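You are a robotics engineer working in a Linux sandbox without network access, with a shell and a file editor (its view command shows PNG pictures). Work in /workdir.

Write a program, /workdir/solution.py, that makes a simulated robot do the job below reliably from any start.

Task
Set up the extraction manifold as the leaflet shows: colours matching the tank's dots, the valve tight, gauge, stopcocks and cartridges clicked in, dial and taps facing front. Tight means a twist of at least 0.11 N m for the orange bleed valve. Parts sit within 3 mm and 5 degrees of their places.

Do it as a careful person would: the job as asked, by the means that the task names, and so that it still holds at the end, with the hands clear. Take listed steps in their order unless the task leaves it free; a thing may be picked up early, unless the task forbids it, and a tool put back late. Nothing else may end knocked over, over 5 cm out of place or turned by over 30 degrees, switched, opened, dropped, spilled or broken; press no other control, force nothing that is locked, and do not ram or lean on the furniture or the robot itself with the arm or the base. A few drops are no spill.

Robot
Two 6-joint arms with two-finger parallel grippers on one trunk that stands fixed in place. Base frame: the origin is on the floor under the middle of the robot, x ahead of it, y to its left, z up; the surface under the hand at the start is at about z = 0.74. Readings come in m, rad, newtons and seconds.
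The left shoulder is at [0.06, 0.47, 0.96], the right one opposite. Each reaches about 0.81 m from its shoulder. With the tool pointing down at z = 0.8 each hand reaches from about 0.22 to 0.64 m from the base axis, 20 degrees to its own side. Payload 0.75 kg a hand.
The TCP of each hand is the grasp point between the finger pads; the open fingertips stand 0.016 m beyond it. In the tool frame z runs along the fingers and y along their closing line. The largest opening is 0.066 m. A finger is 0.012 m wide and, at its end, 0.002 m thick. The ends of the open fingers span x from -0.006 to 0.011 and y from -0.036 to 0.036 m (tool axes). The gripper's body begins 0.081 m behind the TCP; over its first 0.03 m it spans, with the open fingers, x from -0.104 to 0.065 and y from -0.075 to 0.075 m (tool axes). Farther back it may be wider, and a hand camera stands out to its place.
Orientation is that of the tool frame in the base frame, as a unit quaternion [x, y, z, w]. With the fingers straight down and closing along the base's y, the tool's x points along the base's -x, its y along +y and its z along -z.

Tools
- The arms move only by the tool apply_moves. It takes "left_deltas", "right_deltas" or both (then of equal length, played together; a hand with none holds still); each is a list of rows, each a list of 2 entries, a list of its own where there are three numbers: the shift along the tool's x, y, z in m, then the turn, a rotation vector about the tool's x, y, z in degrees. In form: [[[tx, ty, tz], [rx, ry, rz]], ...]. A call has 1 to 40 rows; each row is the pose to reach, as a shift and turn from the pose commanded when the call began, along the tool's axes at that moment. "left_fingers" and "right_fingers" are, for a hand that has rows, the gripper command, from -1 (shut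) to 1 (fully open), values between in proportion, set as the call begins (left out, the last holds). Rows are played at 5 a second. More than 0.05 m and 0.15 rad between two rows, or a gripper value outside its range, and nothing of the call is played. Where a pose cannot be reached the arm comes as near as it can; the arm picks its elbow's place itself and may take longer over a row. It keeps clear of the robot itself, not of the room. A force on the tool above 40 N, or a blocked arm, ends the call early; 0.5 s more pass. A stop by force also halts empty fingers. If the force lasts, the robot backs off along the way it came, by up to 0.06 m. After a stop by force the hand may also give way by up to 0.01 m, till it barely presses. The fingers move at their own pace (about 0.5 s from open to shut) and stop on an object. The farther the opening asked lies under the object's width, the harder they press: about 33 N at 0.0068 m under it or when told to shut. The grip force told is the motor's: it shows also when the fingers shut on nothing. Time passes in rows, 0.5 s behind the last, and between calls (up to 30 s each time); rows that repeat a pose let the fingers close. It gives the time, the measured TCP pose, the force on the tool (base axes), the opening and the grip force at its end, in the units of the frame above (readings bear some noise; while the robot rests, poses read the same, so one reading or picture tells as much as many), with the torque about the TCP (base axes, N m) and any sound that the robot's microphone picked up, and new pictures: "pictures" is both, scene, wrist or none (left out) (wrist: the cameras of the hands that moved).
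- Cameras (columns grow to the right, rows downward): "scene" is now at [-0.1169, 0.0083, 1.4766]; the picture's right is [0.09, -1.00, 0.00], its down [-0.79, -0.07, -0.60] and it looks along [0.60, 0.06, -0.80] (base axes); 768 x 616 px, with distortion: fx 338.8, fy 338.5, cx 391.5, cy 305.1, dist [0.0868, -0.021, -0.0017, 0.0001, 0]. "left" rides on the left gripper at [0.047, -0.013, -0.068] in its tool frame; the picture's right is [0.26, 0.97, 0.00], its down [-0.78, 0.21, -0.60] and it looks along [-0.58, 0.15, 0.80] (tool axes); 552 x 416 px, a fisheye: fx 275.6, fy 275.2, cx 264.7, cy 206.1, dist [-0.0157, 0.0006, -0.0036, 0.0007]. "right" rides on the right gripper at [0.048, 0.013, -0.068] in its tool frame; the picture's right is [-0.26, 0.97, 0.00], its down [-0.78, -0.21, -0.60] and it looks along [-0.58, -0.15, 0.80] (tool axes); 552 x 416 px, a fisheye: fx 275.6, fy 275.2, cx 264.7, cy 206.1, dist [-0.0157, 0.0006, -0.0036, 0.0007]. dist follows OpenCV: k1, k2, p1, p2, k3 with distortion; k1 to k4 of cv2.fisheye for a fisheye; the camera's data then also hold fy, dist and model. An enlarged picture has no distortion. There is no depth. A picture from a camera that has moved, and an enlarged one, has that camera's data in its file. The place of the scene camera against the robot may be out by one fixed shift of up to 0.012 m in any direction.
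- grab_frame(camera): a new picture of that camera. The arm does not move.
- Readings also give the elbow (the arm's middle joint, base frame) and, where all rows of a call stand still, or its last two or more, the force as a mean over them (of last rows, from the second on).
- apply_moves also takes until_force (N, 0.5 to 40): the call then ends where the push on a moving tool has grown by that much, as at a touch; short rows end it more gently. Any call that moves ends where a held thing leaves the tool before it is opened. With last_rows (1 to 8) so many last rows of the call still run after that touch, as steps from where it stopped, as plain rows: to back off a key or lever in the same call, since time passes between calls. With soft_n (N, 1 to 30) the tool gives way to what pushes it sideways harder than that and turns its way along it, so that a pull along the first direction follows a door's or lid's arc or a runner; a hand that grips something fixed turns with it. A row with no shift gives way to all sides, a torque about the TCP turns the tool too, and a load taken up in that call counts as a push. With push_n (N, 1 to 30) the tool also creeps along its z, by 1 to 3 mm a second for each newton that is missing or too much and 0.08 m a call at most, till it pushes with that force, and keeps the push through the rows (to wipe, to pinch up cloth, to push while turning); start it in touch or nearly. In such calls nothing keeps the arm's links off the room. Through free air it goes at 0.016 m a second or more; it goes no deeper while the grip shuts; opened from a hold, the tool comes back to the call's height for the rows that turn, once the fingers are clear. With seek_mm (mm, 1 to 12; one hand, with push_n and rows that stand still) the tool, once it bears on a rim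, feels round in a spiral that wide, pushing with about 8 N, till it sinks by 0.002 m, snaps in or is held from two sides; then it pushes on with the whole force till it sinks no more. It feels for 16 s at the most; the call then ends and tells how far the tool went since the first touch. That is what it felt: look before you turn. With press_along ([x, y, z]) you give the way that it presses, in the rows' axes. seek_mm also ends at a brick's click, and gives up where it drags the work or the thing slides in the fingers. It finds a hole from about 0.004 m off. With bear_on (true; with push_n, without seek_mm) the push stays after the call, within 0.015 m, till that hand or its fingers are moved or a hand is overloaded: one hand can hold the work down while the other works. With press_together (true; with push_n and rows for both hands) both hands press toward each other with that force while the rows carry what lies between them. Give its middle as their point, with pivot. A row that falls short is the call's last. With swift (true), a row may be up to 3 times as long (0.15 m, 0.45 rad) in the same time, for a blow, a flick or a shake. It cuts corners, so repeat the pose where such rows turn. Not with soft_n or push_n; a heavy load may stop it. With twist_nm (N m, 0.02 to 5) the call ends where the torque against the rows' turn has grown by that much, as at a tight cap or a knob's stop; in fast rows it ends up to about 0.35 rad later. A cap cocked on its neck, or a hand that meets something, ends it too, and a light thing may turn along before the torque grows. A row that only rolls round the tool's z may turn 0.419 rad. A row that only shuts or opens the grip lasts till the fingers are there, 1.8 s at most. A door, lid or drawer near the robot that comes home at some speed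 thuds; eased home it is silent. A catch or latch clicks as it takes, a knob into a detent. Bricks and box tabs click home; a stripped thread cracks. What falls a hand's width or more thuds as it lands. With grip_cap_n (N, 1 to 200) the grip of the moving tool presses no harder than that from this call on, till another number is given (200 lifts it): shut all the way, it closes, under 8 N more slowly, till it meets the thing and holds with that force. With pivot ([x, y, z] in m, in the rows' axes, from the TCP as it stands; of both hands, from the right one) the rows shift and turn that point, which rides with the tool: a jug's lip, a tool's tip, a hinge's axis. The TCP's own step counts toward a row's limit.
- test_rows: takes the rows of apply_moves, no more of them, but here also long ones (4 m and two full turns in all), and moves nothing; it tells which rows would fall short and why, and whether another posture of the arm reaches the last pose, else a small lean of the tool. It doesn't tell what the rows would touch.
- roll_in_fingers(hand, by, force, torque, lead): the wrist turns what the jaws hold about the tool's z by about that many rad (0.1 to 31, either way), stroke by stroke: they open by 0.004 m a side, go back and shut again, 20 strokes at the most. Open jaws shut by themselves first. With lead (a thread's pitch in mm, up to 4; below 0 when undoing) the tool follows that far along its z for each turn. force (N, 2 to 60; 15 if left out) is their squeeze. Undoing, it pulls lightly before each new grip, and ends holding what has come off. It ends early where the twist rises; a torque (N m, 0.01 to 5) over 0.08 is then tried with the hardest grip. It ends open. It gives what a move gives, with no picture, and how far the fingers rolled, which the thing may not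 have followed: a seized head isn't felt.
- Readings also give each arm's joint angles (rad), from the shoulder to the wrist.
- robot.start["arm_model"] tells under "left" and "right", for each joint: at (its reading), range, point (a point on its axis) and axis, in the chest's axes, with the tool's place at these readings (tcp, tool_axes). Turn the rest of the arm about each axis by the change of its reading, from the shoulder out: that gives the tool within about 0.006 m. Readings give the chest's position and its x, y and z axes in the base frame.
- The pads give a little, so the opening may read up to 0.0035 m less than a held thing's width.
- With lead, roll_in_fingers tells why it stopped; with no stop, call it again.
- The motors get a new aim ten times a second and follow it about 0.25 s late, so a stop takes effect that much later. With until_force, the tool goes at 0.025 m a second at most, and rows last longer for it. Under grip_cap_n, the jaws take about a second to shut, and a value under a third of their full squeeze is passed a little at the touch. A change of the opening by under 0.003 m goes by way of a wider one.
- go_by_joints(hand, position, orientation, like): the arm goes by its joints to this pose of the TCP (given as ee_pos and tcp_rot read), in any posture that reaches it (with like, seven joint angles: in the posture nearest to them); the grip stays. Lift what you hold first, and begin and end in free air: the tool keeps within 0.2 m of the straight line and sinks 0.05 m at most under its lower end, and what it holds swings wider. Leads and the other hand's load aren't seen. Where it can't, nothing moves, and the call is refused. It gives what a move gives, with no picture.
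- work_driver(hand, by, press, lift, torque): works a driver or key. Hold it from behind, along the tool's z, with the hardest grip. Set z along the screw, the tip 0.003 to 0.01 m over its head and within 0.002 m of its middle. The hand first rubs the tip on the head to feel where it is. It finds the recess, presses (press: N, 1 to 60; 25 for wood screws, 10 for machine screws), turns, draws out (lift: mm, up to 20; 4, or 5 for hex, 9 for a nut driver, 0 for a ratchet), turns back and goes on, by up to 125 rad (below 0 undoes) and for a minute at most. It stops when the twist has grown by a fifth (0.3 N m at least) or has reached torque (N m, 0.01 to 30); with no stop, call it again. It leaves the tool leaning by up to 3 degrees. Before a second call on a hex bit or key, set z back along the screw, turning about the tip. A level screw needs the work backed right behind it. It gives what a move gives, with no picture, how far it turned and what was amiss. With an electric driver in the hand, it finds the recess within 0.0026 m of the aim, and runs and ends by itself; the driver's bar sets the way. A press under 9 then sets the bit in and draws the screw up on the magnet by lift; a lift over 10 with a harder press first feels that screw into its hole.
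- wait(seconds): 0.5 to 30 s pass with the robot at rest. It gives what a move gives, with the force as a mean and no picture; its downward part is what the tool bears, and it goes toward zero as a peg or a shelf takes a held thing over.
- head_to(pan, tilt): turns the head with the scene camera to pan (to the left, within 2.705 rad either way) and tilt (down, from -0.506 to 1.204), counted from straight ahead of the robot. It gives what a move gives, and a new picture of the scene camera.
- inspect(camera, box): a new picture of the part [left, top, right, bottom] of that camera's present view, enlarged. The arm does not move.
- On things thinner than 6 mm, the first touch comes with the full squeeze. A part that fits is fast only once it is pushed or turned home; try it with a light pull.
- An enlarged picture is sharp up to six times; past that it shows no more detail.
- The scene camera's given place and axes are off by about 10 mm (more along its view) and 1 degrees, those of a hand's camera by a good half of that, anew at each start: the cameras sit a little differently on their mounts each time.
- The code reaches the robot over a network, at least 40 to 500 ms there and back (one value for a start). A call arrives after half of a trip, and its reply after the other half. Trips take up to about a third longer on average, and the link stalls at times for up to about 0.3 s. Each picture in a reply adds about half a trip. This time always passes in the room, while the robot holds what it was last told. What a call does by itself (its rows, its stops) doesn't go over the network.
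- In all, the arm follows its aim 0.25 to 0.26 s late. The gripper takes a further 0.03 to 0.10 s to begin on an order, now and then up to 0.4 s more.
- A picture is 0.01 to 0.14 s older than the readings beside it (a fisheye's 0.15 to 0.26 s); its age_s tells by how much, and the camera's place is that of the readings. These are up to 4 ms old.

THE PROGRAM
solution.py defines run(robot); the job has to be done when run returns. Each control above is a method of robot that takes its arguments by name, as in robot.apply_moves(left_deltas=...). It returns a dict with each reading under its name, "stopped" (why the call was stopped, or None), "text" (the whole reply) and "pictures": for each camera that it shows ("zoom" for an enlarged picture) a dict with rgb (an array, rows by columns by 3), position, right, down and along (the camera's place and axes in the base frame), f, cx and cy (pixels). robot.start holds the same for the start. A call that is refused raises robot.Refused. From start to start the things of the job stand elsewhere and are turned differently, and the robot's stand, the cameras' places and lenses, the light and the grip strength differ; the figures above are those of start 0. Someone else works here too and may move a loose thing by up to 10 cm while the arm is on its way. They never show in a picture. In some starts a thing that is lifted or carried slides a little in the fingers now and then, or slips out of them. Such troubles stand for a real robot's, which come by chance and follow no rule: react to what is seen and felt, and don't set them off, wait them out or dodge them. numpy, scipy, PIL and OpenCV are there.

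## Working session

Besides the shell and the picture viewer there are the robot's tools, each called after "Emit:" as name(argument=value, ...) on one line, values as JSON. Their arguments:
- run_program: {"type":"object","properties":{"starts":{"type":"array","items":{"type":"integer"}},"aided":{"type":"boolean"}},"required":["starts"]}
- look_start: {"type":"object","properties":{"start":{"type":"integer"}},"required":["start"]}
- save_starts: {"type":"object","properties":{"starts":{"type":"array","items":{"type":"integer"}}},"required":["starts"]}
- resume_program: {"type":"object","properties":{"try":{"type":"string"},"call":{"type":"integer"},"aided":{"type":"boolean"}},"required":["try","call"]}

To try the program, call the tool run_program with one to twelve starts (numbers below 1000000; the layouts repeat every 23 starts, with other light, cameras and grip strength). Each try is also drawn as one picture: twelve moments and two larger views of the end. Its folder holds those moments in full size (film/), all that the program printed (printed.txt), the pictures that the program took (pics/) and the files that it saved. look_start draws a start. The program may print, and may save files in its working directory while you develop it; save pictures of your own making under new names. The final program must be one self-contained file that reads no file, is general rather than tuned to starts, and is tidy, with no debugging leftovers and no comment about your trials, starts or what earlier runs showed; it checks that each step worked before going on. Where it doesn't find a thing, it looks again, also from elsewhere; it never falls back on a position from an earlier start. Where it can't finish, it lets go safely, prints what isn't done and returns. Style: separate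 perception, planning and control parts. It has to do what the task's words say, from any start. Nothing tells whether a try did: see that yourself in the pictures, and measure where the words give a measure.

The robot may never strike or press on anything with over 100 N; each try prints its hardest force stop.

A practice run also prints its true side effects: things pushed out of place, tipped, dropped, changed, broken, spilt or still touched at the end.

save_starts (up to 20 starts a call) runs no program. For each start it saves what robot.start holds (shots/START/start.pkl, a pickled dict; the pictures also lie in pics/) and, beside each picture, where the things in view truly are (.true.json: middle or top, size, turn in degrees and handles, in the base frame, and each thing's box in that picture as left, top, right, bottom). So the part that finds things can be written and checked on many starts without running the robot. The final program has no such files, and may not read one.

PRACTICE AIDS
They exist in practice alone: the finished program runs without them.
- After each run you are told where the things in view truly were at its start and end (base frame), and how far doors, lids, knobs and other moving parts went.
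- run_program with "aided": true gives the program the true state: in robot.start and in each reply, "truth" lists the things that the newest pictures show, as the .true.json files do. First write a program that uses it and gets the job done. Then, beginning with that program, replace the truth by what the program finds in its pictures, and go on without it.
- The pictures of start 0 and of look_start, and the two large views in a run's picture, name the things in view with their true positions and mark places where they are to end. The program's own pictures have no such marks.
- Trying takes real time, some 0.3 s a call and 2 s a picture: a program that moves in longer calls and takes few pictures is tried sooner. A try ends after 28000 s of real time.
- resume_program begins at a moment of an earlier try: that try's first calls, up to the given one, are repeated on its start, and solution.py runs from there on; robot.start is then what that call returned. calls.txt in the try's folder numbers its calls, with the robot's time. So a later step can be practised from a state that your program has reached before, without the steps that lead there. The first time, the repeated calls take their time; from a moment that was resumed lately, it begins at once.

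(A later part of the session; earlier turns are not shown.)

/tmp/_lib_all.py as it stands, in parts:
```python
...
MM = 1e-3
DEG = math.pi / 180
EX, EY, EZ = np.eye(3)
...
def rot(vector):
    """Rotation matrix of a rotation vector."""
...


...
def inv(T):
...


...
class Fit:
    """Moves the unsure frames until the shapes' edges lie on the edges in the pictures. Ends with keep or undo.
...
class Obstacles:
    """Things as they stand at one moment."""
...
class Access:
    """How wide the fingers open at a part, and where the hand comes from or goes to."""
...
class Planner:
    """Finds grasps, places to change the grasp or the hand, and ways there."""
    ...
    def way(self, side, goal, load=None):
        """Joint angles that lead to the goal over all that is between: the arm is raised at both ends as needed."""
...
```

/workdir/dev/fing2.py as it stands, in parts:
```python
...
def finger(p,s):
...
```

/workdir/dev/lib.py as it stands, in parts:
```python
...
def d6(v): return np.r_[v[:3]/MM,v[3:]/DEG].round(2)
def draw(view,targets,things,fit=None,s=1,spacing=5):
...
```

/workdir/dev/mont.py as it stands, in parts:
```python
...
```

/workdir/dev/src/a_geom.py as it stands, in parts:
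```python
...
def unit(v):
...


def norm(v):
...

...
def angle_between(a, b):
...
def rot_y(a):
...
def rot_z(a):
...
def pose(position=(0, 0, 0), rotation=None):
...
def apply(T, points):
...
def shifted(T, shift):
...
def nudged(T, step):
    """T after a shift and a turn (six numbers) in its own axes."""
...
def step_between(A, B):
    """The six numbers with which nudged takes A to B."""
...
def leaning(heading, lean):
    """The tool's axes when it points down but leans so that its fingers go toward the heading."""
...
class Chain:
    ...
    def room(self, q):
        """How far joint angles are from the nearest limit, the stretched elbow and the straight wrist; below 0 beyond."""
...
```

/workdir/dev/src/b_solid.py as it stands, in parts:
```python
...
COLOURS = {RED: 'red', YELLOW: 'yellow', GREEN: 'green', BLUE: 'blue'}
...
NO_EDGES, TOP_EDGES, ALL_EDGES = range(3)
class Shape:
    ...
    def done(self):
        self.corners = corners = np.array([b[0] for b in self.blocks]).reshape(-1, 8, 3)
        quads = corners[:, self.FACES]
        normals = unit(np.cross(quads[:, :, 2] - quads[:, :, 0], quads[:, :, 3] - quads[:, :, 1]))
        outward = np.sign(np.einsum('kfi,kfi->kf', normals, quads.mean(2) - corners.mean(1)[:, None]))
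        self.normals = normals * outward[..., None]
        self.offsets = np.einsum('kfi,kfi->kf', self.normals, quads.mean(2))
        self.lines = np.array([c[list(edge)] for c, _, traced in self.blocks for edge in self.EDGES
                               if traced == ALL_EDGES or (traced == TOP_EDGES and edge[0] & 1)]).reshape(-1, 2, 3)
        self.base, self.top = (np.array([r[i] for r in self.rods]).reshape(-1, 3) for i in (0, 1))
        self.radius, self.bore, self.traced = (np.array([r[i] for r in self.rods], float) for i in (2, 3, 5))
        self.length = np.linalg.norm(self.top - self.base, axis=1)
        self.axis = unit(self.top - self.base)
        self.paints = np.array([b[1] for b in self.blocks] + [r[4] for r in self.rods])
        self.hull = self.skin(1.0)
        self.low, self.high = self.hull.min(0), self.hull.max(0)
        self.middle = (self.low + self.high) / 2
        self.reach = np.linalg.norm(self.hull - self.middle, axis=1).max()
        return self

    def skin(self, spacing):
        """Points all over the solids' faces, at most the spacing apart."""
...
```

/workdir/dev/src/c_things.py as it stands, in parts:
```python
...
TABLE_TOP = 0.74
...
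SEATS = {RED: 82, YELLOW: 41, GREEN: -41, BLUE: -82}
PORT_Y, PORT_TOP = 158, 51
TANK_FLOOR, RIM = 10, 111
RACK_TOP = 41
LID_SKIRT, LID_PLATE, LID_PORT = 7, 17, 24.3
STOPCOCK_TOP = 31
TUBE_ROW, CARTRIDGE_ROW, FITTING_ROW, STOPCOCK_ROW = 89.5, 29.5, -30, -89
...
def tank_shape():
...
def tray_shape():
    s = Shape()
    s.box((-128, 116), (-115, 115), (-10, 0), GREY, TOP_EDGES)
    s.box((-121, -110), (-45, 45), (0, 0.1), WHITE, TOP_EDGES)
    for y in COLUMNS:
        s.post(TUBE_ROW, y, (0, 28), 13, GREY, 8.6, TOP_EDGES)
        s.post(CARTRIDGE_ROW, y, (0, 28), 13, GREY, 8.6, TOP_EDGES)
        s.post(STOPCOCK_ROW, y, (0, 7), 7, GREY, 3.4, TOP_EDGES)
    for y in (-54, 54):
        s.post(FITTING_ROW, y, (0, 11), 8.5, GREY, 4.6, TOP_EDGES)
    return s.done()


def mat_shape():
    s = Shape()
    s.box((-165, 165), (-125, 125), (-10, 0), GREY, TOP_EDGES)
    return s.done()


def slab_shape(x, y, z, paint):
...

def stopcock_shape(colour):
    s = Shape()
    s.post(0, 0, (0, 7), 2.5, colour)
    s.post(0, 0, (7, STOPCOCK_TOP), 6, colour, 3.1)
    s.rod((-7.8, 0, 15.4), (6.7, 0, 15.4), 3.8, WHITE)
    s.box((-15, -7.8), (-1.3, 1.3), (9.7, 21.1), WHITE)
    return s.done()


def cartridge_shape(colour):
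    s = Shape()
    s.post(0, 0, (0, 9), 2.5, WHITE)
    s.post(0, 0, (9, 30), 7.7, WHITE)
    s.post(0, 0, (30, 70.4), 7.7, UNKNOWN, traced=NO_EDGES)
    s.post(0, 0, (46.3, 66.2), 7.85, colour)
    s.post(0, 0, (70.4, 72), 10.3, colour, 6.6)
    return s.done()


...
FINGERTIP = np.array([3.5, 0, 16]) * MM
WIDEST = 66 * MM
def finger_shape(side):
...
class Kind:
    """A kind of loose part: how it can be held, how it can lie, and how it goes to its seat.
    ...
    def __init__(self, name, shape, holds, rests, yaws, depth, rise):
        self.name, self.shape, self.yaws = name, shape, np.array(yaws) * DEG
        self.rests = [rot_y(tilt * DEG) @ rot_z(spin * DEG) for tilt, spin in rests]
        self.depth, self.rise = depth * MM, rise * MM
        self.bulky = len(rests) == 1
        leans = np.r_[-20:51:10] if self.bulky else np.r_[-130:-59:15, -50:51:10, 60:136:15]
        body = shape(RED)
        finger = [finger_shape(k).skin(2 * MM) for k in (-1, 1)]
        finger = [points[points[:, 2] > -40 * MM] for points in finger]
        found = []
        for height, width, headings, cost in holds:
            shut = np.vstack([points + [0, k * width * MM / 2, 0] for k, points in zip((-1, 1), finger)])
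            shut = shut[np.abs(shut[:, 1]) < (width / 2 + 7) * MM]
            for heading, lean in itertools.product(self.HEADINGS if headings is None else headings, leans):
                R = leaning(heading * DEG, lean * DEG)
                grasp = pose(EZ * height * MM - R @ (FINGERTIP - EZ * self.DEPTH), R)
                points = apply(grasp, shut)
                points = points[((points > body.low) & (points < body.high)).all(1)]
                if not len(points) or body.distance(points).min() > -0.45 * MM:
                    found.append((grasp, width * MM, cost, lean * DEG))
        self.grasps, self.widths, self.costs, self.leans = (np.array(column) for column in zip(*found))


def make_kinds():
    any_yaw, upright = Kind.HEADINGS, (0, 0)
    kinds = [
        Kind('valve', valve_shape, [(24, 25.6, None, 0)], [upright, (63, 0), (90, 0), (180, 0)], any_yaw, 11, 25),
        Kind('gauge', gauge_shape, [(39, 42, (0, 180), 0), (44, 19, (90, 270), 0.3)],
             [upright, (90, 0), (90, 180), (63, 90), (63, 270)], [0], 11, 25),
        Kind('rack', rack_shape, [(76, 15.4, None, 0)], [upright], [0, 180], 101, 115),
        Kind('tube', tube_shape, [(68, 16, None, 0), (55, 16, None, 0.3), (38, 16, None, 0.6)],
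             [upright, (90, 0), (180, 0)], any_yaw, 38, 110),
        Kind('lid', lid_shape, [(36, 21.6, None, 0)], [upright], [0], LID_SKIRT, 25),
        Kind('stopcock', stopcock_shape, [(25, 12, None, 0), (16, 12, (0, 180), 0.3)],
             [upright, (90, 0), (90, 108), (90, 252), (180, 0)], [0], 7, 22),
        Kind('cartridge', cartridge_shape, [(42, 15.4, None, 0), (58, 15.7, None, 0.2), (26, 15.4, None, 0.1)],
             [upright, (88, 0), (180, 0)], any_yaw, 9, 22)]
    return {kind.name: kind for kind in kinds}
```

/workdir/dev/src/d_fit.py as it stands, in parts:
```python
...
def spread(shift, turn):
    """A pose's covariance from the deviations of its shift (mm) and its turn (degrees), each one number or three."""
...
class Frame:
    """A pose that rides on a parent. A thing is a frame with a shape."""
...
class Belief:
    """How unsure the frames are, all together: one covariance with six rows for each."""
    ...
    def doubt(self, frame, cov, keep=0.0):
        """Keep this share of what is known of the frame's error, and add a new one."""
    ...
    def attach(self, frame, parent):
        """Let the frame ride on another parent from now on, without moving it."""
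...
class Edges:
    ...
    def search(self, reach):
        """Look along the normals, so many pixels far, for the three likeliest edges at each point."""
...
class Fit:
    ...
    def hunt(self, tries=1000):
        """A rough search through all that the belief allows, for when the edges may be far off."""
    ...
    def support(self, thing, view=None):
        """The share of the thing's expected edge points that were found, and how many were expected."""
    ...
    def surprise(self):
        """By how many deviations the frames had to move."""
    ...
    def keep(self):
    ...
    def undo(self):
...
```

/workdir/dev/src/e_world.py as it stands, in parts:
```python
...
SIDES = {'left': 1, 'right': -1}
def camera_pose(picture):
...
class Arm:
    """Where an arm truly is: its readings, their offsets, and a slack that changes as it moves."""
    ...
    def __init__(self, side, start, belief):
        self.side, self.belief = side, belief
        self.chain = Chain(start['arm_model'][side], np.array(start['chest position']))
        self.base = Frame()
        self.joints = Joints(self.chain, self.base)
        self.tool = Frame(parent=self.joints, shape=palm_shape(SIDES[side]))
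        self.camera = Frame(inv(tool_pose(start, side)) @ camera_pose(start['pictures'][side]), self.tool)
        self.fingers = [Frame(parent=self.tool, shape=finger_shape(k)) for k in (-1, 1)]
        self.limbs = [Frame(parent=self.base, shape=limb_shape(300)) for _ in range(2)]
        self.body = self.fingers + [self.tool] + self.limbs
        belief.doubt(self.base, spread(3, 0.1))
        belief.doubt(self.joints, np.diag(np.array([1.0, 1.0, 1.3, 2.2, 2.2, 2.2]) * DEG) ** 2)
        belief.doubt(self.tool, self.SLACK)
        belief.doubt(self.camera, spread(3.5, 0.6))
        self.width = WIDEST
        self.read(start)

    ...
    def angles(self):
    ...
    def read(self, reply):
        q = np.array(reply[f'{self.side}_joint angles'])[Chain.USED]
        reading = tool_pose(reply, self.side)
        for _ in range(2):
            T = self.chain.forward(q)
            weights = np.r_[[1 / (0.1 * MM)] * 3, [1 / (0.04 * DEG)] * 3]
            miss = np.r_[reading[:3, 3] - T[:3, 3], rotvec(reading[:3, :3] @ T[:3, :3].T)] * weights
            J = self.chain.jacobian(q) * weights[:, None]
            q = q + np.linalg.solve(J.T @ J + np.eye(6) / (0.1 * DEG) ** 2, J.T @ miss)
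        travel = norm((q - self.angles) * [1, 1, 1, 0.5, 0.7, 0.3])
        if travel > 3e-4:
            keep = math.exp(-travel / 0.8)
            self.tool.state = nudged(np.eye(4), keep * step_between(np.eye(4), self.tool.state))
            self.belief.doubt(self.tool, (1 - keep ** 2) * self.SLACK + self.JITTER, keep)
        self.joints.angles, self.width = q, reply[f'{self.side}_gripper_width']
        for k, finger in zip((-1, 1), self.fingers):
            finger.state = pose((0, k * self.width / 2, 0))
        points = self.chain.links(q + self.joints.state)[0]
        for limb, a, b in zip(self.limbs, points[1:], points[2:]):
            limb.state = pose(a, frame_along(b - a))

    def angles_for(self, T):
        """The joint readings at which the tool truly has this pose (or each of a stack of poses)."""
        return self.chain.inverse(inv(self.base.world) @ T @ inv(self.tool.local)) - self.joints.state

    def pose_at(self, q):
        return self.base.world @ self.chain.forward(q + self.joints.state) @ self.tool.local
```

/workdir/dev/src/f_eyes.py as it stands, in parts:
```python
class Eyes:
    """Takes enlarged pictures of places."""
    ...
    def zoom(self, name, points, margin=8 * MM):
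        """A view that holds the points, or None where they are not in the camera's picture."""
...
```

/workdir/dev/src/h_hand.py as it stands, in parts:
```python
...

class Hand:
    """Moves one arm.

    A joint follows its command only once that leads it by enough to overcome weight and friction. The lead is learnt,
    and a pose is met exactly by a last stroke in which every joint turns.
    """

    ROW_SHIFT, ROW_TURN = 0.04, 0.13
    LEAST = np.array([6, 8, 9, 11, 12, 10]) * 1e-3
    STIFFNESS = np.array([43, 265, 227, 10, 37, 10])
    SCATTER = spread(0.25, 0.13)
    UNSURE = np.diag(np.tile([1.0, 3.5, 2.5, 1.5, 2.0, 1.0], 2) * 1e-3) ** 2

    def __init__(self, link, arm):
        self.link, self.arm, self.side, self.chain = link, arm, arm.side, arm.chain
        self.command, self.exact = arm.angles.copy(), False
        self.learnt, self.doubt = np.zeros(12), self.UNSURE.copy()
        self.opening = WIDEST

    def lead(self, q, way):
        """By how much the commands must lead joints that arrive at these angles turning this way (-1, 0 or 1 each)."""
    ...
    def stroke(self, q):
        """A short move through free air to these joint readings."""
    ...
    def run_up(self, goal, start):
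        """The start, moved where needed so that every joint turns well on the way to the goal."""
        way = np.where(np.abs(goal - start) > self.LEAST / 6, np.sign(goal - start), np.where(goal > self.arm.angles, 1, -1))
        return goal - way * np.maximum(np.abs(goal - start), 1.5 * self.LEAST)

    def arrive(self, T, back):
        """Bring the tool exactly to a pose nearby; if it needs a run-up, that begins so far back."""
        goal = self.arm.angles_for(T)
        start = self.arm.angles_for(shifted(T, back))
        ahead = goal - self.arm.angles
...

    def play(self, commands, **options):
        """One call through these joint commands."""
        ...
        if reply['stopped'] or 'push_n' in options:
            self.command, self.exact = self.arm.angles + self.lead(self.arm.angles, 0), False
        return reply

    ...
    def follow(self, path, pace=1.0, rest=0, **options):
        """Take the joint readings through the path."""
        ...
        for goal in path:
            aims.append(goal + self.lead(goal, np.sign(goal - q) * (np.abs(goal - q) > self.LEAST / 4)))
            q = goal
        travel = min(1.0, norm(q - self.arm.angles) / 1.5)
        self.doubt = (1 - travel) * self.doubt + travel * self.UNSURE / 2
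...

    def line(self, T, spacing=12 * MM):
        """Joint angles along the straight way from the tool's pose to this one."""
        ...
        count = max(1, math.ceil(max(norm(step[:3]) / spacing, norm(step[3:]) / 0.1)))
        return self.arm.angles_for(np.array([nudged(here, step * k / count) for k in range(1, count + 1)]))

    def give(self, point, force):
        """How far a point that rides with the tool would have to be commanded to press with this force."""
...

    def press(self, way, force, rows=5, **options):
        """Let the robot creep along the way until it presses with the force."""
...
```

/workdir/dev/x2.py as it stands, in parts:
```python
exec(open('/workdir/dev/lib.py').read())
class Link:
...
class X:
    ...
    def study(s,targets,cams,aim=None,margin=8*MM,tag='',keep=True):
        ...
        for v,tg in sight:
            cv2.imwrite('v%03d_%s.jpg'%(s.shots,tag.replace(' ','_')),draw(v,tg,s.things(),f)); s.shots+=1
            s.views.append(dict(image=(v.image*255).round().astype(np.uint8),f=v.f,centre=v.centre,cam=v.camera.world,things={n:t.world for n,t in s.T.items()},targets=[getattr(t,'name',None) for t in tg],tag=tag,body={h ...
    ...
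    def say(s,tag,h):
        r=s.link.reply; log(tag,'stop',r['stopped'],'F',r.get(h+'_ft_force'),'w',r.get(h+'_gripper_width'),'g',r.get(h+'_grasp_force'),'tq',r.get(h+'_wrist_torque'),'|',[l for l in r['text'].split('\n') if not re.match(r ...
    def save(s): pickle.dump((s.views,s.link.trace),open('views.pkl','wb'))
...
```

```bash
cd /workdir; python - <<'EOF'
s=open('/workdir/dev/src/c_things.py').read()
a=s.index("        body = shape(RED)"); b=s.index("        self.grasps, self.widths")
s=s[:a]+'''        skin, finger = shape(RED).skin(1.5 * MM if not self.bulky else 6 * MM), finger_shape(1)
        found = []
        for height, width, headings, cost in holds:
            for lean in leans * DEG:
                fits = None
                for heading in np.array(self.HEADINGS if headings is None else headings) * DEG:
                    R = leaning(heading, lean)
                    grasp = pose(EZ * height * MM - R @ (FINGERTIP - EZ * self.DEPTH), R)
                    if fits is None or len(yaws) < len(self.HEADINGS):
                        points = apply(inv(grasp), skin)
                        points[:, 1] = np.abs(points[:, 1]) - width * MM / 2
                        points = points[points[:, 1] > 0]
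                        fits = not len(points) or finger.distance(points).min() > -0.3 * MM
                    if fits:
                        found.append((grasp, width * MM, cost, lean))
'''+s[b:]
s=s.replace("(44, 19, (90, 270), 0.3)","(44, 20, (90, 270), 0.3)")
open('/workdir/dev/src/c_things.py','w').write(s)

s=open('/workdir/dev/src/h_hand.py').read()
s=s.replace("""        self.opening = WIDEST

    def lead""","""        self.habit = np.ones(6)

    def lead""")
s=s.replace("""        way = np.where(np.abs(goal - start) > self.LEAST / 6, np.sign(goal - start), np.where(goal > self.arm.angles, 1, -1))
        return goal - way * np.maximum(np.abs(goal - start), 1.5 * self.LEAST)
""","""        self.habit = np.where(np.abs(goal - start) > self.LEAST / 2, np.sign(goal - start), self.habit)
        return goal - self.habit * np.maximum(np.abs(goal - start), 1.5 * self.LEAST)
""")
a=s.index("    def arrive"); b=s.index("    def play")
s=s[:a]+'''    def angles_for(self, T):
        q = self.arm.angles_for(T)
        if np.min(self.chain.room(q)) < 0.005:
            raise Mishap('it is out of reach')
        return q

    def arrive(self, T, back):
        """Bring the tool exactly to a pose nearby, by a run-up that begins so far back."""
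        goal = self.angles_for(T)
        self.stroke(self.run_up(goal, self.angles_for(shifted(T, back))))
        self.stroke(goal)

'''+s[b:]
s=s.replace("""            self.command, self.exact = self.arm.angles + self.lead(self.arm.angles, 0), False
""","""            self.command, self.exact = self.arm.angles.copy(), False
""")
s=s.replace("""            aims.append(goal + self.lead(goal, np.sign(goal - q) * (np.abs(goal - q) > self.LEAST / 4)))
            q = goal
""","""            way = np.sign(goal - q) * (np.abs(goal - q) > self.LEAST / 4)
            if not aims and np.abs(q + self.lead(q, way) - self.command).max() > 0.015:
                aims.append(q + self.lead(q, 0.7 * way))
            aims.append(goal + self.lead(goal, way))
            q = goal
""")
s=s.replace("return self.arm.angles_for(np.array([nudged(here, step * k / count) for k in range(1, count + 1)]))","return self.angles_for(np.array([nudged(here, step * k / count) for k in range(1, count + 1)]))")
a=s.index("    def give"); 
s=s[:a]+'''    def press(self, force, **options):
        """Let the robot creep straight down until it presses with the force."""
        along = -self.arm.tool.world[2, :3]
        return self.play([self.command] * 3, push_n=force, press_along=along.tolist(), **options)

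    def fingers(self, opening):
        return {f'{self.side}_fingers': float(np.clip(2 * opening / WIDEST - 1, -1, 1))}

    def grip(self, opening, **options):
        return self.play([self.command] * 3, **self.fingers(opening), **options)
'''
s=s.replace("    STIFFNESS = np.array([43, 265, 227, 10, 37, 10])\n","")
s=s.replace('''class Hand:''','''class Mishap(Exception):
    """A step did not work."""


class Link:
    """Passes calls to the robot and keeps the arms' readings up to date."""

    def __init__(self, robot):
        self.robot, self.arms = robot, []

    def call(self, name, **arguments):
        try:
            reply = getattr(self.robot, name)(**arguments)
        except self.robot.Refused as refusal:
            raise Mishap(f'the robot refused: {refusal}') from None
        for arm in self.arms:
            if f'{arm.side}_ee_pos' in reply:
                arm.read(reply)
        return reply


class Hand:''')
open('/workdir/dev/src/h_hand.py','w').write(s)
EOF
cat > dev/src/f_world.py <<'EOF'


class Thing(Frame):
    def __init__(self, name, shape, found=False):
        super().__init__(shape=shape)
        self.name, self.found = name, found

    def points(self):
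        return apply(self.world, self.shape.hull)


class Part(Thing):
    def __init__(self, kind, colour=None):
        super().__init__(f'{COLOURS[colour]} {kind.name}' if colour else kind.name, kind.shape(colour))
        self.kind, self.colour, self.seated = kind, colour, False


class World:
    """All that is believed of the room, and the looks that improve it."""

    def __init__(self, link):
        start = link.robot.start
        self.belief = Belief()
        self.arms = {side: Arm(side, start, self.belief) for side in SIDES}
        link.arms = list(self.arms.values())
        self.camera = Frame()
        self.eyes = Eyes(link, {'scene': self.camera, **{side: arm.camera for side, arm in self.arms.items()}})
        top = TABLE_TOP / MM
        self.table = Thing('table', slab_shape((0, 1100), (-900, 900), (top - 40, top), TABLE), True)
        self.stand = Thing('stand', slab_shape((-300, 185), (-700, 700), (700, 840), ROBOT), True)
        self.back = Thing('leaflet and tub', slab_shape((205, 400), (-480, 330), (0, 300), GLASS))
        self.table_front = None
        self.tank, self.tray, self.mat = Thing('tank', tank_shape()), Thing('tray', tray_shape()), Thing('mat', mat_shape())
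        self.back.parent = self.tank
        self.parts = {}
        for kind in make_kinds().values():
            for colour in COLOURS if kind.name in ('tube', 'stopcock', 'cartridge') else [None]:
                self.parts[kind.name, colour] = Part(kind, colour)

    def things(self, besides=None):
        fixed = [self.table, self.stand, self.back, self.tank, self.tray, self.mat]
        return [thing for thing in fixed + list(self.parts.values()) if thing.found and thing is not besides]

    def scenery(self):
        return self.things() + [piece for arm in self.arms.values() for piece in arm.body]

    def put(self, thing, place, cov):
        """Forget what was known of the thing's pose, and believe this."""
        thing.state, thing.parent, thing.found = place.copy(), None, True
        self.belief.doubt(thing, cov)

    def carrier(self, part):
        """What a part sits on in the end, and its pose there."""
        y = SEATS.get(part.colour, 0)
        carrier, y, z = {
            'valve': (self.tank, PORT_Y, PORT_TOP - 11),
            'gauge': (self.tank, -PORT_Y, PORT_TOP - 11),
            'rack': (self.tank, 0, TANK_FLOOR),
            'tube': (self.parts['rack', None], y, 3),
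            'lid': (self.tank, 0, RIM - LID_SKIRT),
            'stopcock': (self.parts['lid', None], y, LID_PORT - 7),
            'cartridge': (self.parts.get(('stopcock', part.colour)), 0, STOPCOCK_TOP - 9)}[part.kind.name]
        return carrier, pose((0, y * MM, z * MM))

    def seat(self, part):
        carrier, local = self.carrier(part)
        return carrier.world @ local

    def study(self, targets, cameras, aim=None, margin=10 * MM):
        """Take pictures of the aim and fit the targets to them. The fit is still to be kept or undone."""
        aim = np.vstack([thing.points() for thing in targets]) if aim is None else aim
        views = {name: self.eyes.zoom(name, aim, margin) for name in cameras}
        sightings = [(view, targets + (self.arms[name].fingers if name in self.arms else []))
                     for name, view in views.items() if view]
        return Fit(self.belief, sightings, self.scenery()).hunt().run()
EOF
git mv 2>/dev/null; mv dev/src/f_eyes.py dev/src/e2_eyes.py; mv dev/src/e_world.py dev/src/e1_arm.py
cat > dev/src/i_job.py <<'EOF'


# ======================================================================================
# The job
# ======================================================================================


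class Job:
    ORDER = ('valve', 'gauge', 'rack', 'tube', 'lid', 'stopcock', 'cartridge')
    CLICKING = ('gauge', 'stopcock', 'cartridge')
    HOVER, WATCH = 2.5 * MM, 14 * MM

    def __init__(self, robot):
        self.link = Link(robot)
        self.world = World(self.link)
        self.planner = Planner(self.world)
        self.hands = {side: Hand(self.link, arm) for side, arm in self.world.arms.items()}
        self.parked = set()

    # Moving about

    def travel(self, side, T, load=None, **options):
        hand = self.hands[side]
        self.park(*(other for other in SIDES if other != side))
        self.parked.discard(side)
        if not hand.exact:
            hand.stroke(hand.arm.angles)
        path = self.planner.way(side, hand.angles_for(T), load)
        if path is None:
            raise Mishap('no free way was found')
        reply = hand.follow(path, **options)
        if reply['stopped']:
            raise Mishap(reply['stopped'])

    def rest_pose(self, side):
        return pose([0.27, 0.42 * SIDES[side], 1.03], leaning(0, 0.15))

    def park(self, *sides):
        for side in sides:
            if side not in self.parked:
                hand = self.hands[side]
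                goal = hand.angles_for(self.rest_pose(side))
                hand.follow(self.planner.way(side, goal) or [goal])
                self.parked.add(side)

    # Getting to know the room

    def prepare(self):
        for side, hand in self.hands.items():
            hand.stroke(hand.arm.angles)
            self.park(side)
        picture = self.link.call('head_to', pan=0.0, tilt=0.88)['pictures']['scene']
        self.world.put(self.world.camera, camera_pose(picture), spread((7, 7, 12), 0.7))
        self.survey()
        for side in SIDES:
            self.calibrate(side)

    def calibrate(self, side):
        world, s = self.world, SIDES[side]
        near = [world.parts['rack', None], world.parts['lid', None]] if s > 0 else [world.tray]
        near = [thing for thing in near if thing.found] or [world.tank]
        tank = world.tank.world[:3, 3]
        for targets, point, distance, heading, lean in (
                ([world.tank], tank + [0, s * 0.05, 0.09], 0.25, -0.6, 0.6),
                ([world.tank], tank + [0, s * 0.1, 0.09], 0.22, -1.3, 0.5),
                (near, near[0].world[:3, 3] + EZ * 0.07, 0.23, 0.2, 0.3)):
            arm = world.arms[side]
            for more in (0, 0.15, 0.3, 0.45):
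                R = leaning(s * heading, lean + more)
                T = pose(point - R @ (arm.camera.local[:3, 3] + unit([-0.12, 0, 1]) * distance), R)
                if arm.chain.room(arm.angles_for(T)) > 0.08:
                    self.travel(side, T, rest=1)
                    fit = world.study(targets, [side])
                    fit.keep() if fit.support(targets[0])[0] > 0.5 else fit.undo()
                    break

    # Taking and placing

    def neighbours(self, part, aim):
        middle = aim.mean(0)
        return [thing for thing in self.world.things(part) if thing.shape.traceable
                and thing.shape.distance(apply(inv(thing.world), middle[None]))[0] < 0.06 and thing in (self.world.tank, self.world.tray)]

    def take(self, part, leg):
        world, hand, back = self.world, self.hands[leg.side], leg.taking.back
        planned = part.world @ leg.grasp
        watch = shifted(planned, back + EZ * 20 * MM)
        if hand.chain.room(hand.arm.angles_for(watch)) < 0.02:
            watch = shifted(planned, back)
        self.travel(leg.side, watch, rest=1, **hand.fingers(leg.taking.opening))
        fit = world.study([part] + self.neighbours(part, part.points()), [leg.side], part.points(), 15 * MM)
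        if fit.support(part)[0] < 0.3:
            fit.undo()
            raise Mishap('it is not seen where it was')
        fit.keep()
        hand.arrive(part.world @ leg.grasp, back)
        hand.grip(0)
        if abs(hand.arm.width + 1.2 * MM - leg.width) > 2.5 * MM:
            raise Mishap('the fingers did not shut on it')
        world.belief.attach(part, hand.arm.tool)
        hand.follow(hand.line(shifted(hand.arm.tool.world, EZ * Planner.LIFT)))

    def bring(self, part, leg):
        """Carry the part until it hovers exactly over its target. Gives the target's pose, as it is learnt."""
        world, hand, kind = self.world, self.hands[leg.side], part.kind
        carrier = world.carrier(part)[0] if leg.final else world.table
        local = inv(carrier.world) @ leg.target
        depth, rise = (kind.depth, kind.rise) if leg.final else (0, 30 * MM)

        def tool_at(height):
            return shifted(carrier.world @ local, EZ * height) @ inv(part.local)

        def look(doubt):
            world.belief.doubt(part, doubt, 1.0)
            mouth = apply(carrier.world @ local, [[0, 0, depth], [0, 0, depth - 8 * MM]])
            fit = world.study([part] + [carrier] * leg.final, [leg.side] + ['scene'] * leg.final, np.vstack([part.points(), mouth]))
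            if fit.support(part)[0] < 0.3:
                fit.undo()
                raise Mishap('it is not seen in the fingers')
            fit.keep()

        self.travel(leg.side, tool_at(rise), part)
        if rise > depth + self.WATCH + 20 * MM:
            hand.follow(hand.line(tool_at(depth + self.WATCH + 10 * MM)))
        hand.arrive(tool_at(depth + self.WATCH), EZ * 10 * MM)
        look(spread(2, 4))
        for attempt in range(4):
            hand.arrive(tool_at(depth + self.HOVER), EZ * 10 * MM)
            if attempt == 0 and leg.final:
                look(spread(0.2, 0.3))
            miss = (inv(carrier.world @ local) @ part.world)[:3, 3]
            if norm(miss[:2]) < 0.5 * MM:
                break
        return tool_at

    def lower(self, hand, tool_at):
        """Let the part down until it bears lightly; gives how high it then is."""
        def height():
            return hand.arm.tool.world[2, 3] - tool_at(0)[2, 3]

        aim = height()
        while aim > -6 * MM and height() - aim < 1.3 * MM:
            aim = max(aim - 12 * MM, 1.5 * MM) if aim > 3.5 * MM else aim - 1.6 * MM
            hand.follow([hand.angles_for(tool_at(aim))])
        return height()

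    def let_go(self, part, leg):
        world, hand = self.world, self.hands[leg.side]
        world.belief.attach(part, None)
        access = self.planner.access(leg.side, hand.arm.tool.world, leg.width, Obstacles(world.things(part)), Obstacles([part]))
        access = access or Access(leg.width + 6 * MM, EZ * Planner.BACK, 0)
        hand.grip(access.opening)
        hand.follow(hand.line(shifted(hand.arm.tool.world, access.back)), rest=1)
        world.belief.doubt(part, spread(1, 1.5), 1.0)
        if leg.final:
            targets = [part, world.carrier(part)[0]]
        else:
            targets = [part]
            rest = part.world.copy()
            rest[:3, :3] = rot(np.cross(rest[:3, :3] @ leg.target[2, :3], EZ)) @ rest[:3, :3]
            rest[2, 3] = leg.target[2, 3]
        fit = world.study(targets, [leg.side, 'scene'], part.points())
        if fit.support(part)[0] < 0.3:
            fit.undo()
            raise Mishap('it did not stay where it was put')
        fit.keep()

    def move(self, part):
        leg = self.planner.leg(part)
        if leg is None:
            raise Mishap('no way to grasp and place it was found')
        hand = self.hands[leg.side]
        self.take(part, leg)
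        tool_at = self.bring(part, leg)
        if not leg.final:
            self.lower(hand, tool_at)
        elif part.kind.name in self.CLICKING:
            if 'snap' not in hand.press(9, seek_mm=2.5)['text']:
                raise Mishap('it did not click')
        elif part.kind.name == 'valve':
            self.screw(part, hand, tool_at)
        elif self.lower(hand, tool_at) > 2.5 * MM:
            raise Mishap('it did not go down')
        self.let_go(part, leg)
        part.seated = leg.final
EOF
python - <<'EOF'
s=open('/workdir/dev/src/b_solid.py').read()
s=s.replace("        self.hull = self.skin(1.0)\n","        self.traceable = len(self.lines) > 0 or (self.traced > NO_EDGES).any()\n        self.hull = self.skin(1.0)\n")
open('/workdir/dev/src/b_solid.py','w').write(s)
EOF
cat > dev/x3.py <<'EOF'
"""Development harness: logging, overlays, truth-based survey, state dumps."""
exec(open('/workdir/dev/lib.py').read())
import re,traceback
def log(*a):
    with open('log.txt','a') as f: print(*a,file=f)
class D: n=0; truth=None; shots=0; reply=None; tag=''; views=[]; job=None; t=0; dumps=True
_call=Link.call
def call(s,name,**kw):
    try: r=_call(s,name,**kw)
    finally: D.n+=1
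    D.reply=r; D.t=r.get('t',D.t)
    if r.get('truth'): D.truth=r['truth']
    extra=[l for l in r['text'].split('\n') if re.search('heard|went since|stopped|short|amiss|rolled',l)]
    if extra: log('   call',D.n,name,extra)
    return r
Link.call=call
def truth_pose(t,part):
    R=rot_z((t['yaw']+90)*DEG)@rot_y(-t['tilt']*DEG*(t['tilt']>20)); return pose(np.array(t['centre'])-R@part.shape.middle,R)
def part_of(w,name):
    ws=name.split(); col={v:k for k,v in COLOURS.items()}.get(ws[0]); return w.parts.get((ws[-1],col))
def err(part):
    for t in D.truth or []:
        if part_of(D.job.world,t['name']) is part:
            return 'err %s tilt %s/%.0f'%(((apply(part.world,part.shape.middle)-t['centre'])/MM).round(1),t['tilt'],angle_between(part.world[:3,2],EZ)/DEG)
    return ''
_study=World.study
def study(s,targets,cameras,*a,**k):
    t0=time.process_time(); before=targets[0].local.copy(); f=_study(s,targets,cameras,*a,**k)
    for v,tg in f.sightings:
        cv2.imwrite('v%03d_%s.jpg'%(D.shots,targets[0].name.replace(' ','_')),draw(v,tg,s.scenery(),f)); D.shots+=1
        if D.keep_views: pickle.dump(dict(image=(v.image*255).round().astype(np.uint8),f=v.f,centre=v.centre,cam=v.camera.world,things={t.name:t.world for t in s.things()},targets=[getattr(t,'name',None) for t in tg],body={h:[b.world for b in a.body] for h,a in s.arms.items()}),open('view%03d.pkl'%(D.shots-1),'wb'))
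    log('  study v%d'%(D.shots-len(f.sightings)),'+'.join(c[0] for c in cameras),*[t.name+' '+','.join('%.2f/%d'%f.support(t,v) for v,_ in f.sightings) for t in targets[:3]],'sur %.1f'%f.surprise(),'moved',d6(step_between(before,targets[0].local)).round(1),err(targets[0]) if isinstance(targets[0],Part) else '','%.1fs'%(time.process_time()-t0))
    return f
D.keep_views=True
World.study=study
_leg=Planner.leg
def leg(s,part,*a,**k):
    t0=time.process_time(); l=_leg(s,part,*a,**k)
    if l is None: log('PLAN',part.name,'none'); return l
    R=l.grasp[:3,:3]; tl=lambda T:'%.0f@%.0f'%(angle_between(T[:3,2],-EZ)/DEG,math.atan2(T[1,1],T[0,1])/DEG-90)
    log('PLAN call',D.n,'t %.0f'%D.t,part.name,l.side,'final' if l.final else 'to %s'%l.target[:3,3].round(3),'h %.0f'%(apply(l.grasp,FINGERTIP-EZ*Kind.DEPTH)[2]/MM),'lean %.0f'%(math.atan2(-R[2,0],-R[2,2])/DEG),'pick',tl(part.world@l.grasp),'put',tl(l.target@l.grasp),'gap %.1f'%((l.taking.opening-l.width)/2/MM),'%.1fs'%(time.process_time()-t0))
    return l
Planner.leg=leg
_lower=Job.lower
def lower(s,hand,tool_at,*a):
    n=D.n; h=_lower(s,hand,tool_at,*a); log('  lower %.1f calls %d'%(h/MM,D.n-n),'off',((hand.arm.tool.world-tool_at(0))[:3,3]/MM).round(1)); return h
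Job.lower=lower
_bring=Job.bring
def bring(s,part,leg,*a):
    n=D.n; f=_bring(s,part,leg,*a); a=s.hands[leg.side].arm
    log('  hover',d6(step_between(f(0)@part.local,part.world)).round(1),'inhand',d6(step_between(inv(leg.grasp),part.local)).round(1),'w %.1f'%(a.width/MM),'calls',D.n-n); return f
Job.bring=bring
def truth_survey(s):
    w=s.world; s.link.call('grab_frame',camera='scene')
    for t in D.truth:
        p=part_of(w,t['name']); w.put(p,truth_pose(t,p),spread((1.5,1.5,.5),(1,1,1.5)) if t['tilt']==0 else spread(3,(5,5,25) if t['tilt']>20 else 6))
    tubes=[w.parts['tube',c] for c in COLOURS]; R=tubes[0].world[:3,:3]; o=np.mean([t.world[:3,3] for t in tubes],0)-R@[TUBE_ROW*MM,0,0]; o[2]=0.75
    w.put(w.tray,pose(o,R),spread((2,2,.2),(.1,.1,1))); w.put(w.tank,pose([o[0]+0.02,o[1]+0.325,TABLE_TOP]),spread((10,10,.2),(.1,.1,3))); w.back.found=True
    w.table_front=o[0]-0.23
    small=[p for p in w.parts.values() if not p.kind.bulky and p.world[2,2]>0.9]
    for tg in ([w.tray]+small,[w.tank],[w.parts['rack',None]],[w.parts['lid',None]]): w.study(tg,['scene']).keep()
def dump(job,name):
    robot=job.link.robot; job.link.robot=None
    try: pickle.dump((job,D.n),open(name,'wb'))
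    finally: job.link.robot=robot
    log('DUMP',name,'call',D.n)
def load(robot,name):
    job,D.n=pickle.load(open(name,'rb')); job.link.robot=robot; D.job=job; D.truth=robot.start.get('truth'); return job
def say(tag,h):
    r=D.reply; log(tag,'F',r.get(h+'_ft_force'),'w',r.get(h+'_gripper_width'),'g',r.get(h+'_grasp_force'),'tq',r.get(h+'_wrist_torque'))
EOF
cat > solution.py <<'EOF'
import sys; sys.path.insert(0,'/workdir/dev')
from x3 import *
Job.survey=truth_survey
def run(robot):
    j=D.job=Job(robot); P=j.world.parts
    try:
        j.prepare(); dump(j,'prep.pkl')
        for key in [('gauge',None),('rack',None)]+[('tube',c) for c in COLOURS]+[('lid',None)]+[('stopcock',c) for c in COLOURS]+[('cartridge',c) for c in COLOURS]:
            for k in range(3):
                if not P[key].seated: j.move(P[key])
            dump(j,'%s%s.pkl'%(key[0],key[1] or ''))
    except Exception: log(traceback.format_exc())
EOF
```

```text
(no output)
```

Emit:
run_program(starts=[1], aided=true)

```text
start 1: the program ran to its end; ended at 141 s after 93 calls; force stops 0; side effects: spe rack is still touched; picture: runs/017_start1/film.png
truly, at the start (base frame, m): white tube rack middle [0.417, 0.304, 0.794], turned 88.0 degrees; cream manifold lid middle [0.644, 0.28, 0.769], turned -91.0 degrees; red collection tube middle [0.583, -0.447, 0.787], turned -90.0 degrees; yellow collection tube middle [0.583, -0.339, 0.787], turned -90.0 degrees; green collection tube middle [0.583, -0.501, 0.787], turned -90.0 degrees; blue collection tube middle [0.583, -0.393, 0.787], turned -90.0 degrees; red stopcock middle [0.398, -0.408, 0.765], turned -76.0 degrees; red extraction cartridge middle [0.523, -0.501, 0.786], turned -90.0 degrees; yellow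 stopcock middle [0.394, -0.497, 0.765], turned 140.0 degrees; yellow extraction cartridge middle [0.523, -0.447, 0.786], turned -90.0 degrees; green stopcock middle [0.404, -0.339, 0.766], turned -90.0 degrees; green extraction cartridge middle [0.523, -0.393, 0.786], turned -90.0 degrees; blue stopcock middle [0.394, -0.453, 0.765], turned 33.0 degrees; blue extraction cartridge middle [0.523, -0.339, 0.786], turned -90.0 degrees; vacuum gauge middle [0.464, -0.474, 0.78], turned -90.0 degrees; orange bleed valve middle [0.464, -0.366, 0.765], turned -90.0 degrees
truly, at the end (base frame, m): white tube rack middle [0.535, -0.091, 0.798], turned 90.0 degrees; cream manifold lid middle [0.644, 0.281, 0.769], turned -91.0 degrees; red collection tube middle [0.583, -0.447, 0.787], turned -90.0 degrees; yellow collection tube middle [0.583, -0.339, 0.787], turned -90.0 degrees; blue collection tube middle [0.583, -0.393, 0.787], turned -90.0 degrees; red stopcock middle [0.398, -0.408, 0.765], turned -76.0 degrees; red extraction cartridge middle [0.523, -0.501, 0.786], turned -90.0 degrees; yellow stopcock middle [0.393, -0.497, 0.765], turned 139.0 degrees; yellow extraction cartridge middle [0.523, -0.447, 0.786], turned -90.0 degrees; green stopcock middle [0.404, -0.339, 0.766], turned -90.0 degrees; green extraction cartridge middle [0.523, -0.393, 0.786], turned -90.0 degrees; blue stopcock middle [0.394, -0.453, 0.765], turned 33.0 degrees; blue extraction cartridge middle [0.523, -0.339, 0.786], turned -90.0 degrees; vacuum gauge middle [0.535, -0.248, 0.811], turned -90.0 degrees; orange bleed valve middle [0.464, -0.366, 0.765], turned -90.0 degrees; glass vacuum tank middle [0.535, -0.09, 0.796], turned -90.0 degrees
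```

```bash
cd /workdir; cat runs/017_start1/log.txt | cut -c1-230; tail -5 runs/017_start1/printed.txt
```

```text
  study v0 s tray 0.76/241 valve 1.00/25 gauge 0.81/69 sur 5.1 moved [-0.3  0.8 -0.   0.   0.1  0.3]  1.0s
  study v1 s tank 0.85/422 sur 5.3 moved [18.8  6.4  0.2 -0.2 -0.1  0.3]  0.4s
  study v2 s rack 0.71/153 sur 2.7 moved [ 1.7  0.1 -0.3  0.5 -0.5 -0.1] err [-1.3  0.3 -0.3] tilt 0/1 0.4s
  study v3 s lid 0.76/235 sur 1.8 moved [-1.8  0.7 -3.  -1.2  7.8 -0.7] err [ 1.3  1.1 -3.2] tilt 7/8 0.4s
  study v4 l tank 0.98/240 sur 2.1 moved [-0.  0.  0. -0. -0.  0.]  0.4s
  study v5 l tank 0.86/247 sur 1.7 moved [-0.1 -0.   0.   0.  -0.   0. ]  0.4s
  study v6 l rack 0.75/123 lid 0.76/87 sur 2.3 moved [-0.5 -0.4 -0.4 -0.2  0.2  0.2] err [-0.9  0.5 -0.7] tilt 0/0 0.3s
  study v7 r tank 0.70/264 sur 2.5 moved [-0. -0.  0.  0.  0.  0.]  0.5s
  study v8 r tank 0.68/265 sur 4.0 moved [-0. -0.  0. -0. -0. -0.]  0.4s
  study v9 r tray 0.59/187 sur 4.8 moved [ 0.2 -0.1 -0.1  0.   0.   0. ]  0.2s
DUMP prep.pkl call 23
PLAN call 23 t 41 gauge right final h 44 lean 10 pick 10@90 put 10@90 gap 7.0 0.1s
  study v10 r gauge 0.75/80 tray 0.55/20 sur 6.6 moved [ 0.  -0.  -0.1  0.  -0.3 -0.2] err [-0.5 -0.1 -0.3] tilt 0/0 0.5s
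  study v11 r+s gauge 0.91/65,0.70/61 tank 0.63/124,0.84/232 sur 4.6 moved [-2.8  0.6  1.8  0.2 -2.5  1. ] err [-0.1  1.1 -0.5] tilt 3/2 0.9s
  study v13 r+s gauge 0.90/67,0.79/57 tank 0.59/71,0.83/228 sur 2.4 moved [ 0.1 -0.3  0.1 -0.3  0.1  0.1] err [-0.4  0.6 -0.5] tilt 0/0 0.5s
  hover [-0.2 -0.3 13.1 -0.  -0.2  0.2] inhand [-2.6 -0.2  2.8 -0.3 -2.3  1.2] w 19.4 calls 11
   call 41 apply_moves ['the right tool went since the first touch: [-0.0002, -0.0004, -0.0008]', 'heard: snap', 'stopped in row 3 (right hand): it sank and bears again, or is held from two sides; the commanded pose is now the mea
  study v15 r+s gauge 0.75/79,0.80/66 tank 0.45/55,0.82/217 sur 3.3 moved [-0.3 -0.2  1.   0.3  0.8  0.1] err [-0.4  0.6 -0.5] tilt 0/0 0.8s
DUMP gauge.pkl call 45
PLAN call 45 t 72 rack left to [0.378 0.04  0.74 ] h 76 lean -0 pick 0@-47 put 0@-30 gap 7.0 0.7s
  study v17 l rack 0.82/111 sur 1.2 moved [-0.  -0.  -0.1 -0.   0.1  0. ] err [-0.9  0.5 -0.7] tilt 0/0 0.1s
  study v18 l rack 0.92/79 sur 0.5 moved [-0.2 -0.2 -0.2 -0.1  0.2  0.2] err [ 1.4  0.2 -1.2] tilt 0/0 0.2s
  hover [-0.2 -0.3  3.6 -0.   0.  -0.1] inhand [-0.4  0.1  0.6  0.   0.2 -0. ] w 15.3 calls 10
  lower 3.1 calls 1 off [-0.2 -0.3  3.1]
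  study v19 l+s rack 0.94/109,0.93/227 sur 6.8 moved [-0.6 -3.6  0.   0.3  8.5 -2.8] err [ 0.7  1.  -2.3] tilt 8/9 0.5s
PLAN call 67 t 104 rack right final h 76 lean 20 pick 28@42 put 20@30 gap 7.0 0.1s
  study v21 r rack 0.91/110 sur 2.5 moved [ 0.  -0.1  0.2 -0.  -0.1 -0. ] err [ 0.7  1.1 -2.2] tilt 8/8 0.2s
  study v22 r+s rack 0.76/93,0.85/165 tank 0.40/93,0.94/267 sur 5.6 moved [ 2.3 -5.7  0.3 -0.1 -1.6 -0.2] err [ 0.2  1.  -2.2] tilt 1/1 0.5s
  study v24 r+s rack 0.75/93,0.85/163 tank 0.46/99,0.95/279 sur 4.6 moved [-0.1 -0.2  0.3 -0.1 -0.1 -0.1] err [ 0.7  1.4 -1.4] tilt 1/0 0.4s
  hover [ -0.2  -0.4 107.   -0.    0.2  -0.2] inhand [ 2.8 -4.3  1.   0.1 -1.4  0. ] w 15.3 calls 9
  lower 4.5 calls 9 off [ 0.3 -0.   4.5]
Traceback (most recent call last):
  File "solution.py", line 10, in run
    if not P[key].seated: j.move(P[key])
                          ~~~~~~^^^^^^^^
  File "/tmp/_lib_all.py", line 1663, in move
    raise Mishap('it did not go down')
x3.Mishap: it did not go down
```

```bash
cd /workdir/runs/017_start1; python ../../dev/mont.py /tmp/m.jpg 3 440 v007* v009* v010* v013* v024* v025*
```

```text
(no output)
```

View /tmp/m.jpg

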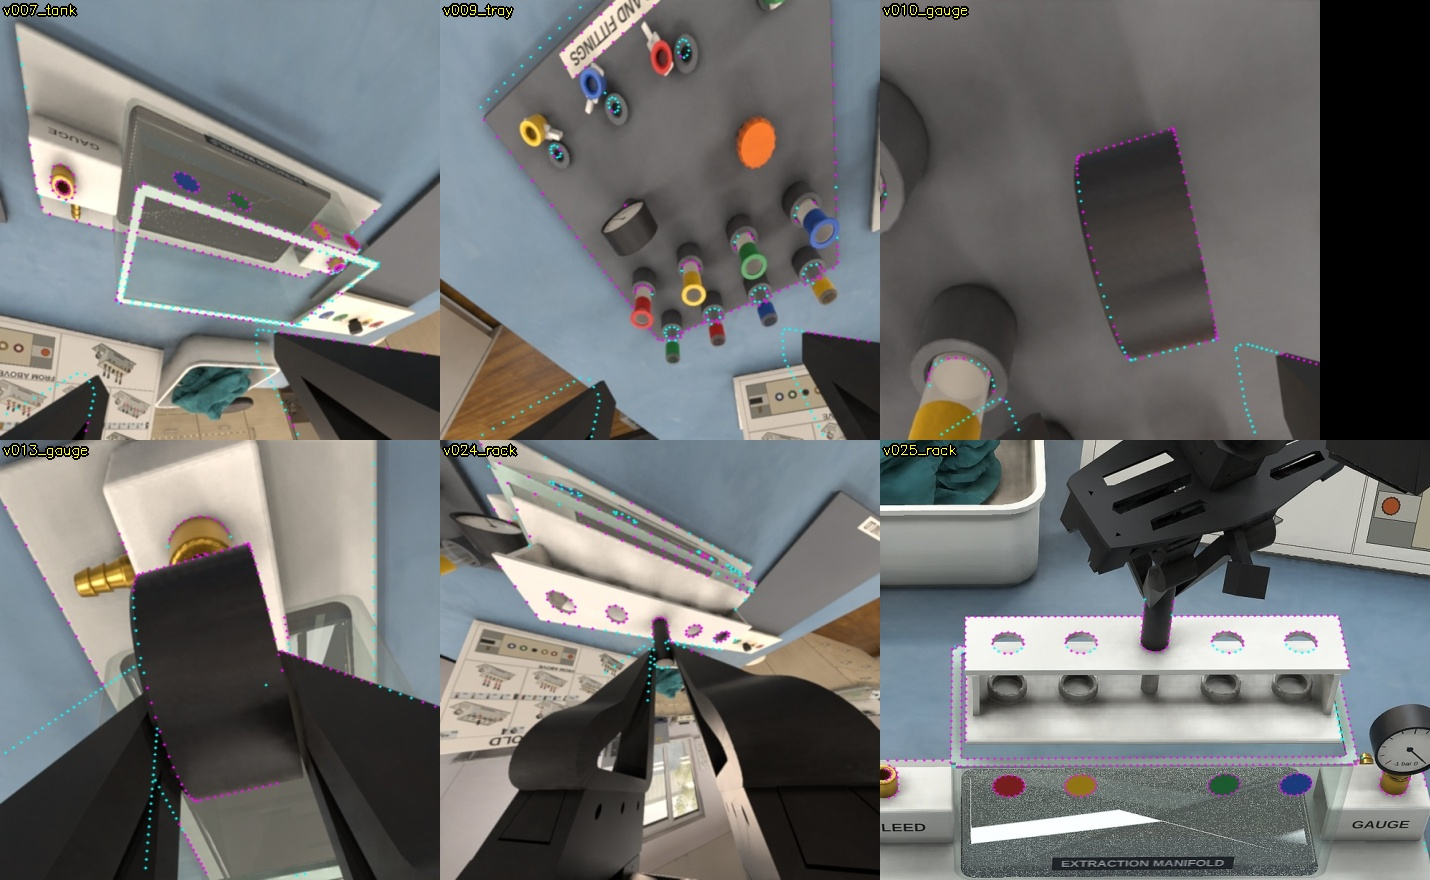

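```bash
cd /workdir; python - <<'EOF'
s=open('/workdir/dev/src/c_things.py').read()
s=s.replace("s.box((-128, 116), (-115, 115), (-10, 0), GREY, TOP_EDGES)\n    s.box((-121, -110), (-45, 45), (0, 0.1), WHITE, TOP_EDGES)","s.box((-116, 116), (-115, 115), (-10, 0), GREY)")
s=s.replace("s.box((-165, 165), (-125, 125), (-10, 0), GREY, TOP_EDGES)","s.box((-120, 120), (-125, 125), (-10, 0), GREY)")
s=s.replace("TANK_FLOOR, RIM = 10, 111","TANK_FLOOR, RIM = 14, 111").replace("[0, 180], 101, 115","[0, 180], RIM - TANK_FLOOR, 112").replace("any_yaw, 38, 110","any_yaw, 38, 106")
open('/workdir/dev/src/c_things.py','w').write(s)
s=open('/workdir/dev/src/e1_arm.py').read()
s=s.replace("belief.doubt(self.camera, spread(3.5, 0.6))","belief.doubt(self.camera, spread((3.5, 3.5, 6), 0.6))")
open('/workdir/dev/src/e1_arm.py','w').write(s)
s=open('/workdir/dev/src/f_world.py').read()
s+='''
    def study_fingers(self, side):
        """Learn how the hand's camera sits from where it sees the fingers."""
        arm = self.arms[side]
        aim = np.vstack([apply(finger.world, finger.shape.corners[0]) for finger in arm.fingers])
        view = self.eyes.zoom(side, aim, 12 * MM)
        fit = Fit(self.belief, [(view, arm.fingers)], arm.fingers).hunt(3000).run((20, 14, 9, 5, 4))
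        good = min(fit.support(finger)[0] for finger in arm.fingers) > 0.6
        fit.keep() if good else fit.undo()
        return fit
'''
open('/workdir/dev/src/f_world.py','w').write(s)
s=open('/workdir/dev/src/i_job.py').read()
s=s.replace("""        for side in SIDES:
            self.calibrate(side)
""","""        for side, hand in self.hands.items():
            for opening in (16 * MM, WIDEST):
                hand.grip(opening)
                self.world.study_fingers(side)
            self.calibrate(side)
""")
open('/workdir/dev/src/i_job.py','w').write(s)
s=open('/workdir/dev/x3.py').read()
s=s.replace("D.keep_views=True","""D.keep_views=True
_sf=World.study_fingers
def sf(s,side):
    a=s.arms[side]; b=a.camera.local.copy(); f=_sf(s,side); v=f.sightings[0][0]
    cv2.imwrite('v%03d_fingers.jpg'%D.shots,draw(v,a.fingers,a.fingers,f)); D.shots+=1
    log('  fingers v%d'%(D.shots-1),side,'w %.1f'%(a.width/MM),*['%.2f/%d'%f.support(t) for t in a.fingers],'sur %.1f'%f.surprise(),d6(step_between(b,a.camera.local)).round(1)); return f
World.study_fingers=sf""")
s=s.replace("""for t in targets[:3]],'sur""","""for t in targets[:3]],*['f %.2f'%np.mean([f.support(t)[0] for t in s.arms[c].fingers]) for c in cameras if c!='scene'],'sur""")
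s=s.replace("    w.table_front=o[0]-0.23\n","    w.table_front=o[0]-0.23; w.put(w.mat,pose([o[0]+0.02,o[1]+0.325+0.32,0.75]),spread(1,1))\n")
open('/workdir/dev/x3.py','w').write(s)
EOF
```

```text
(no output)
```

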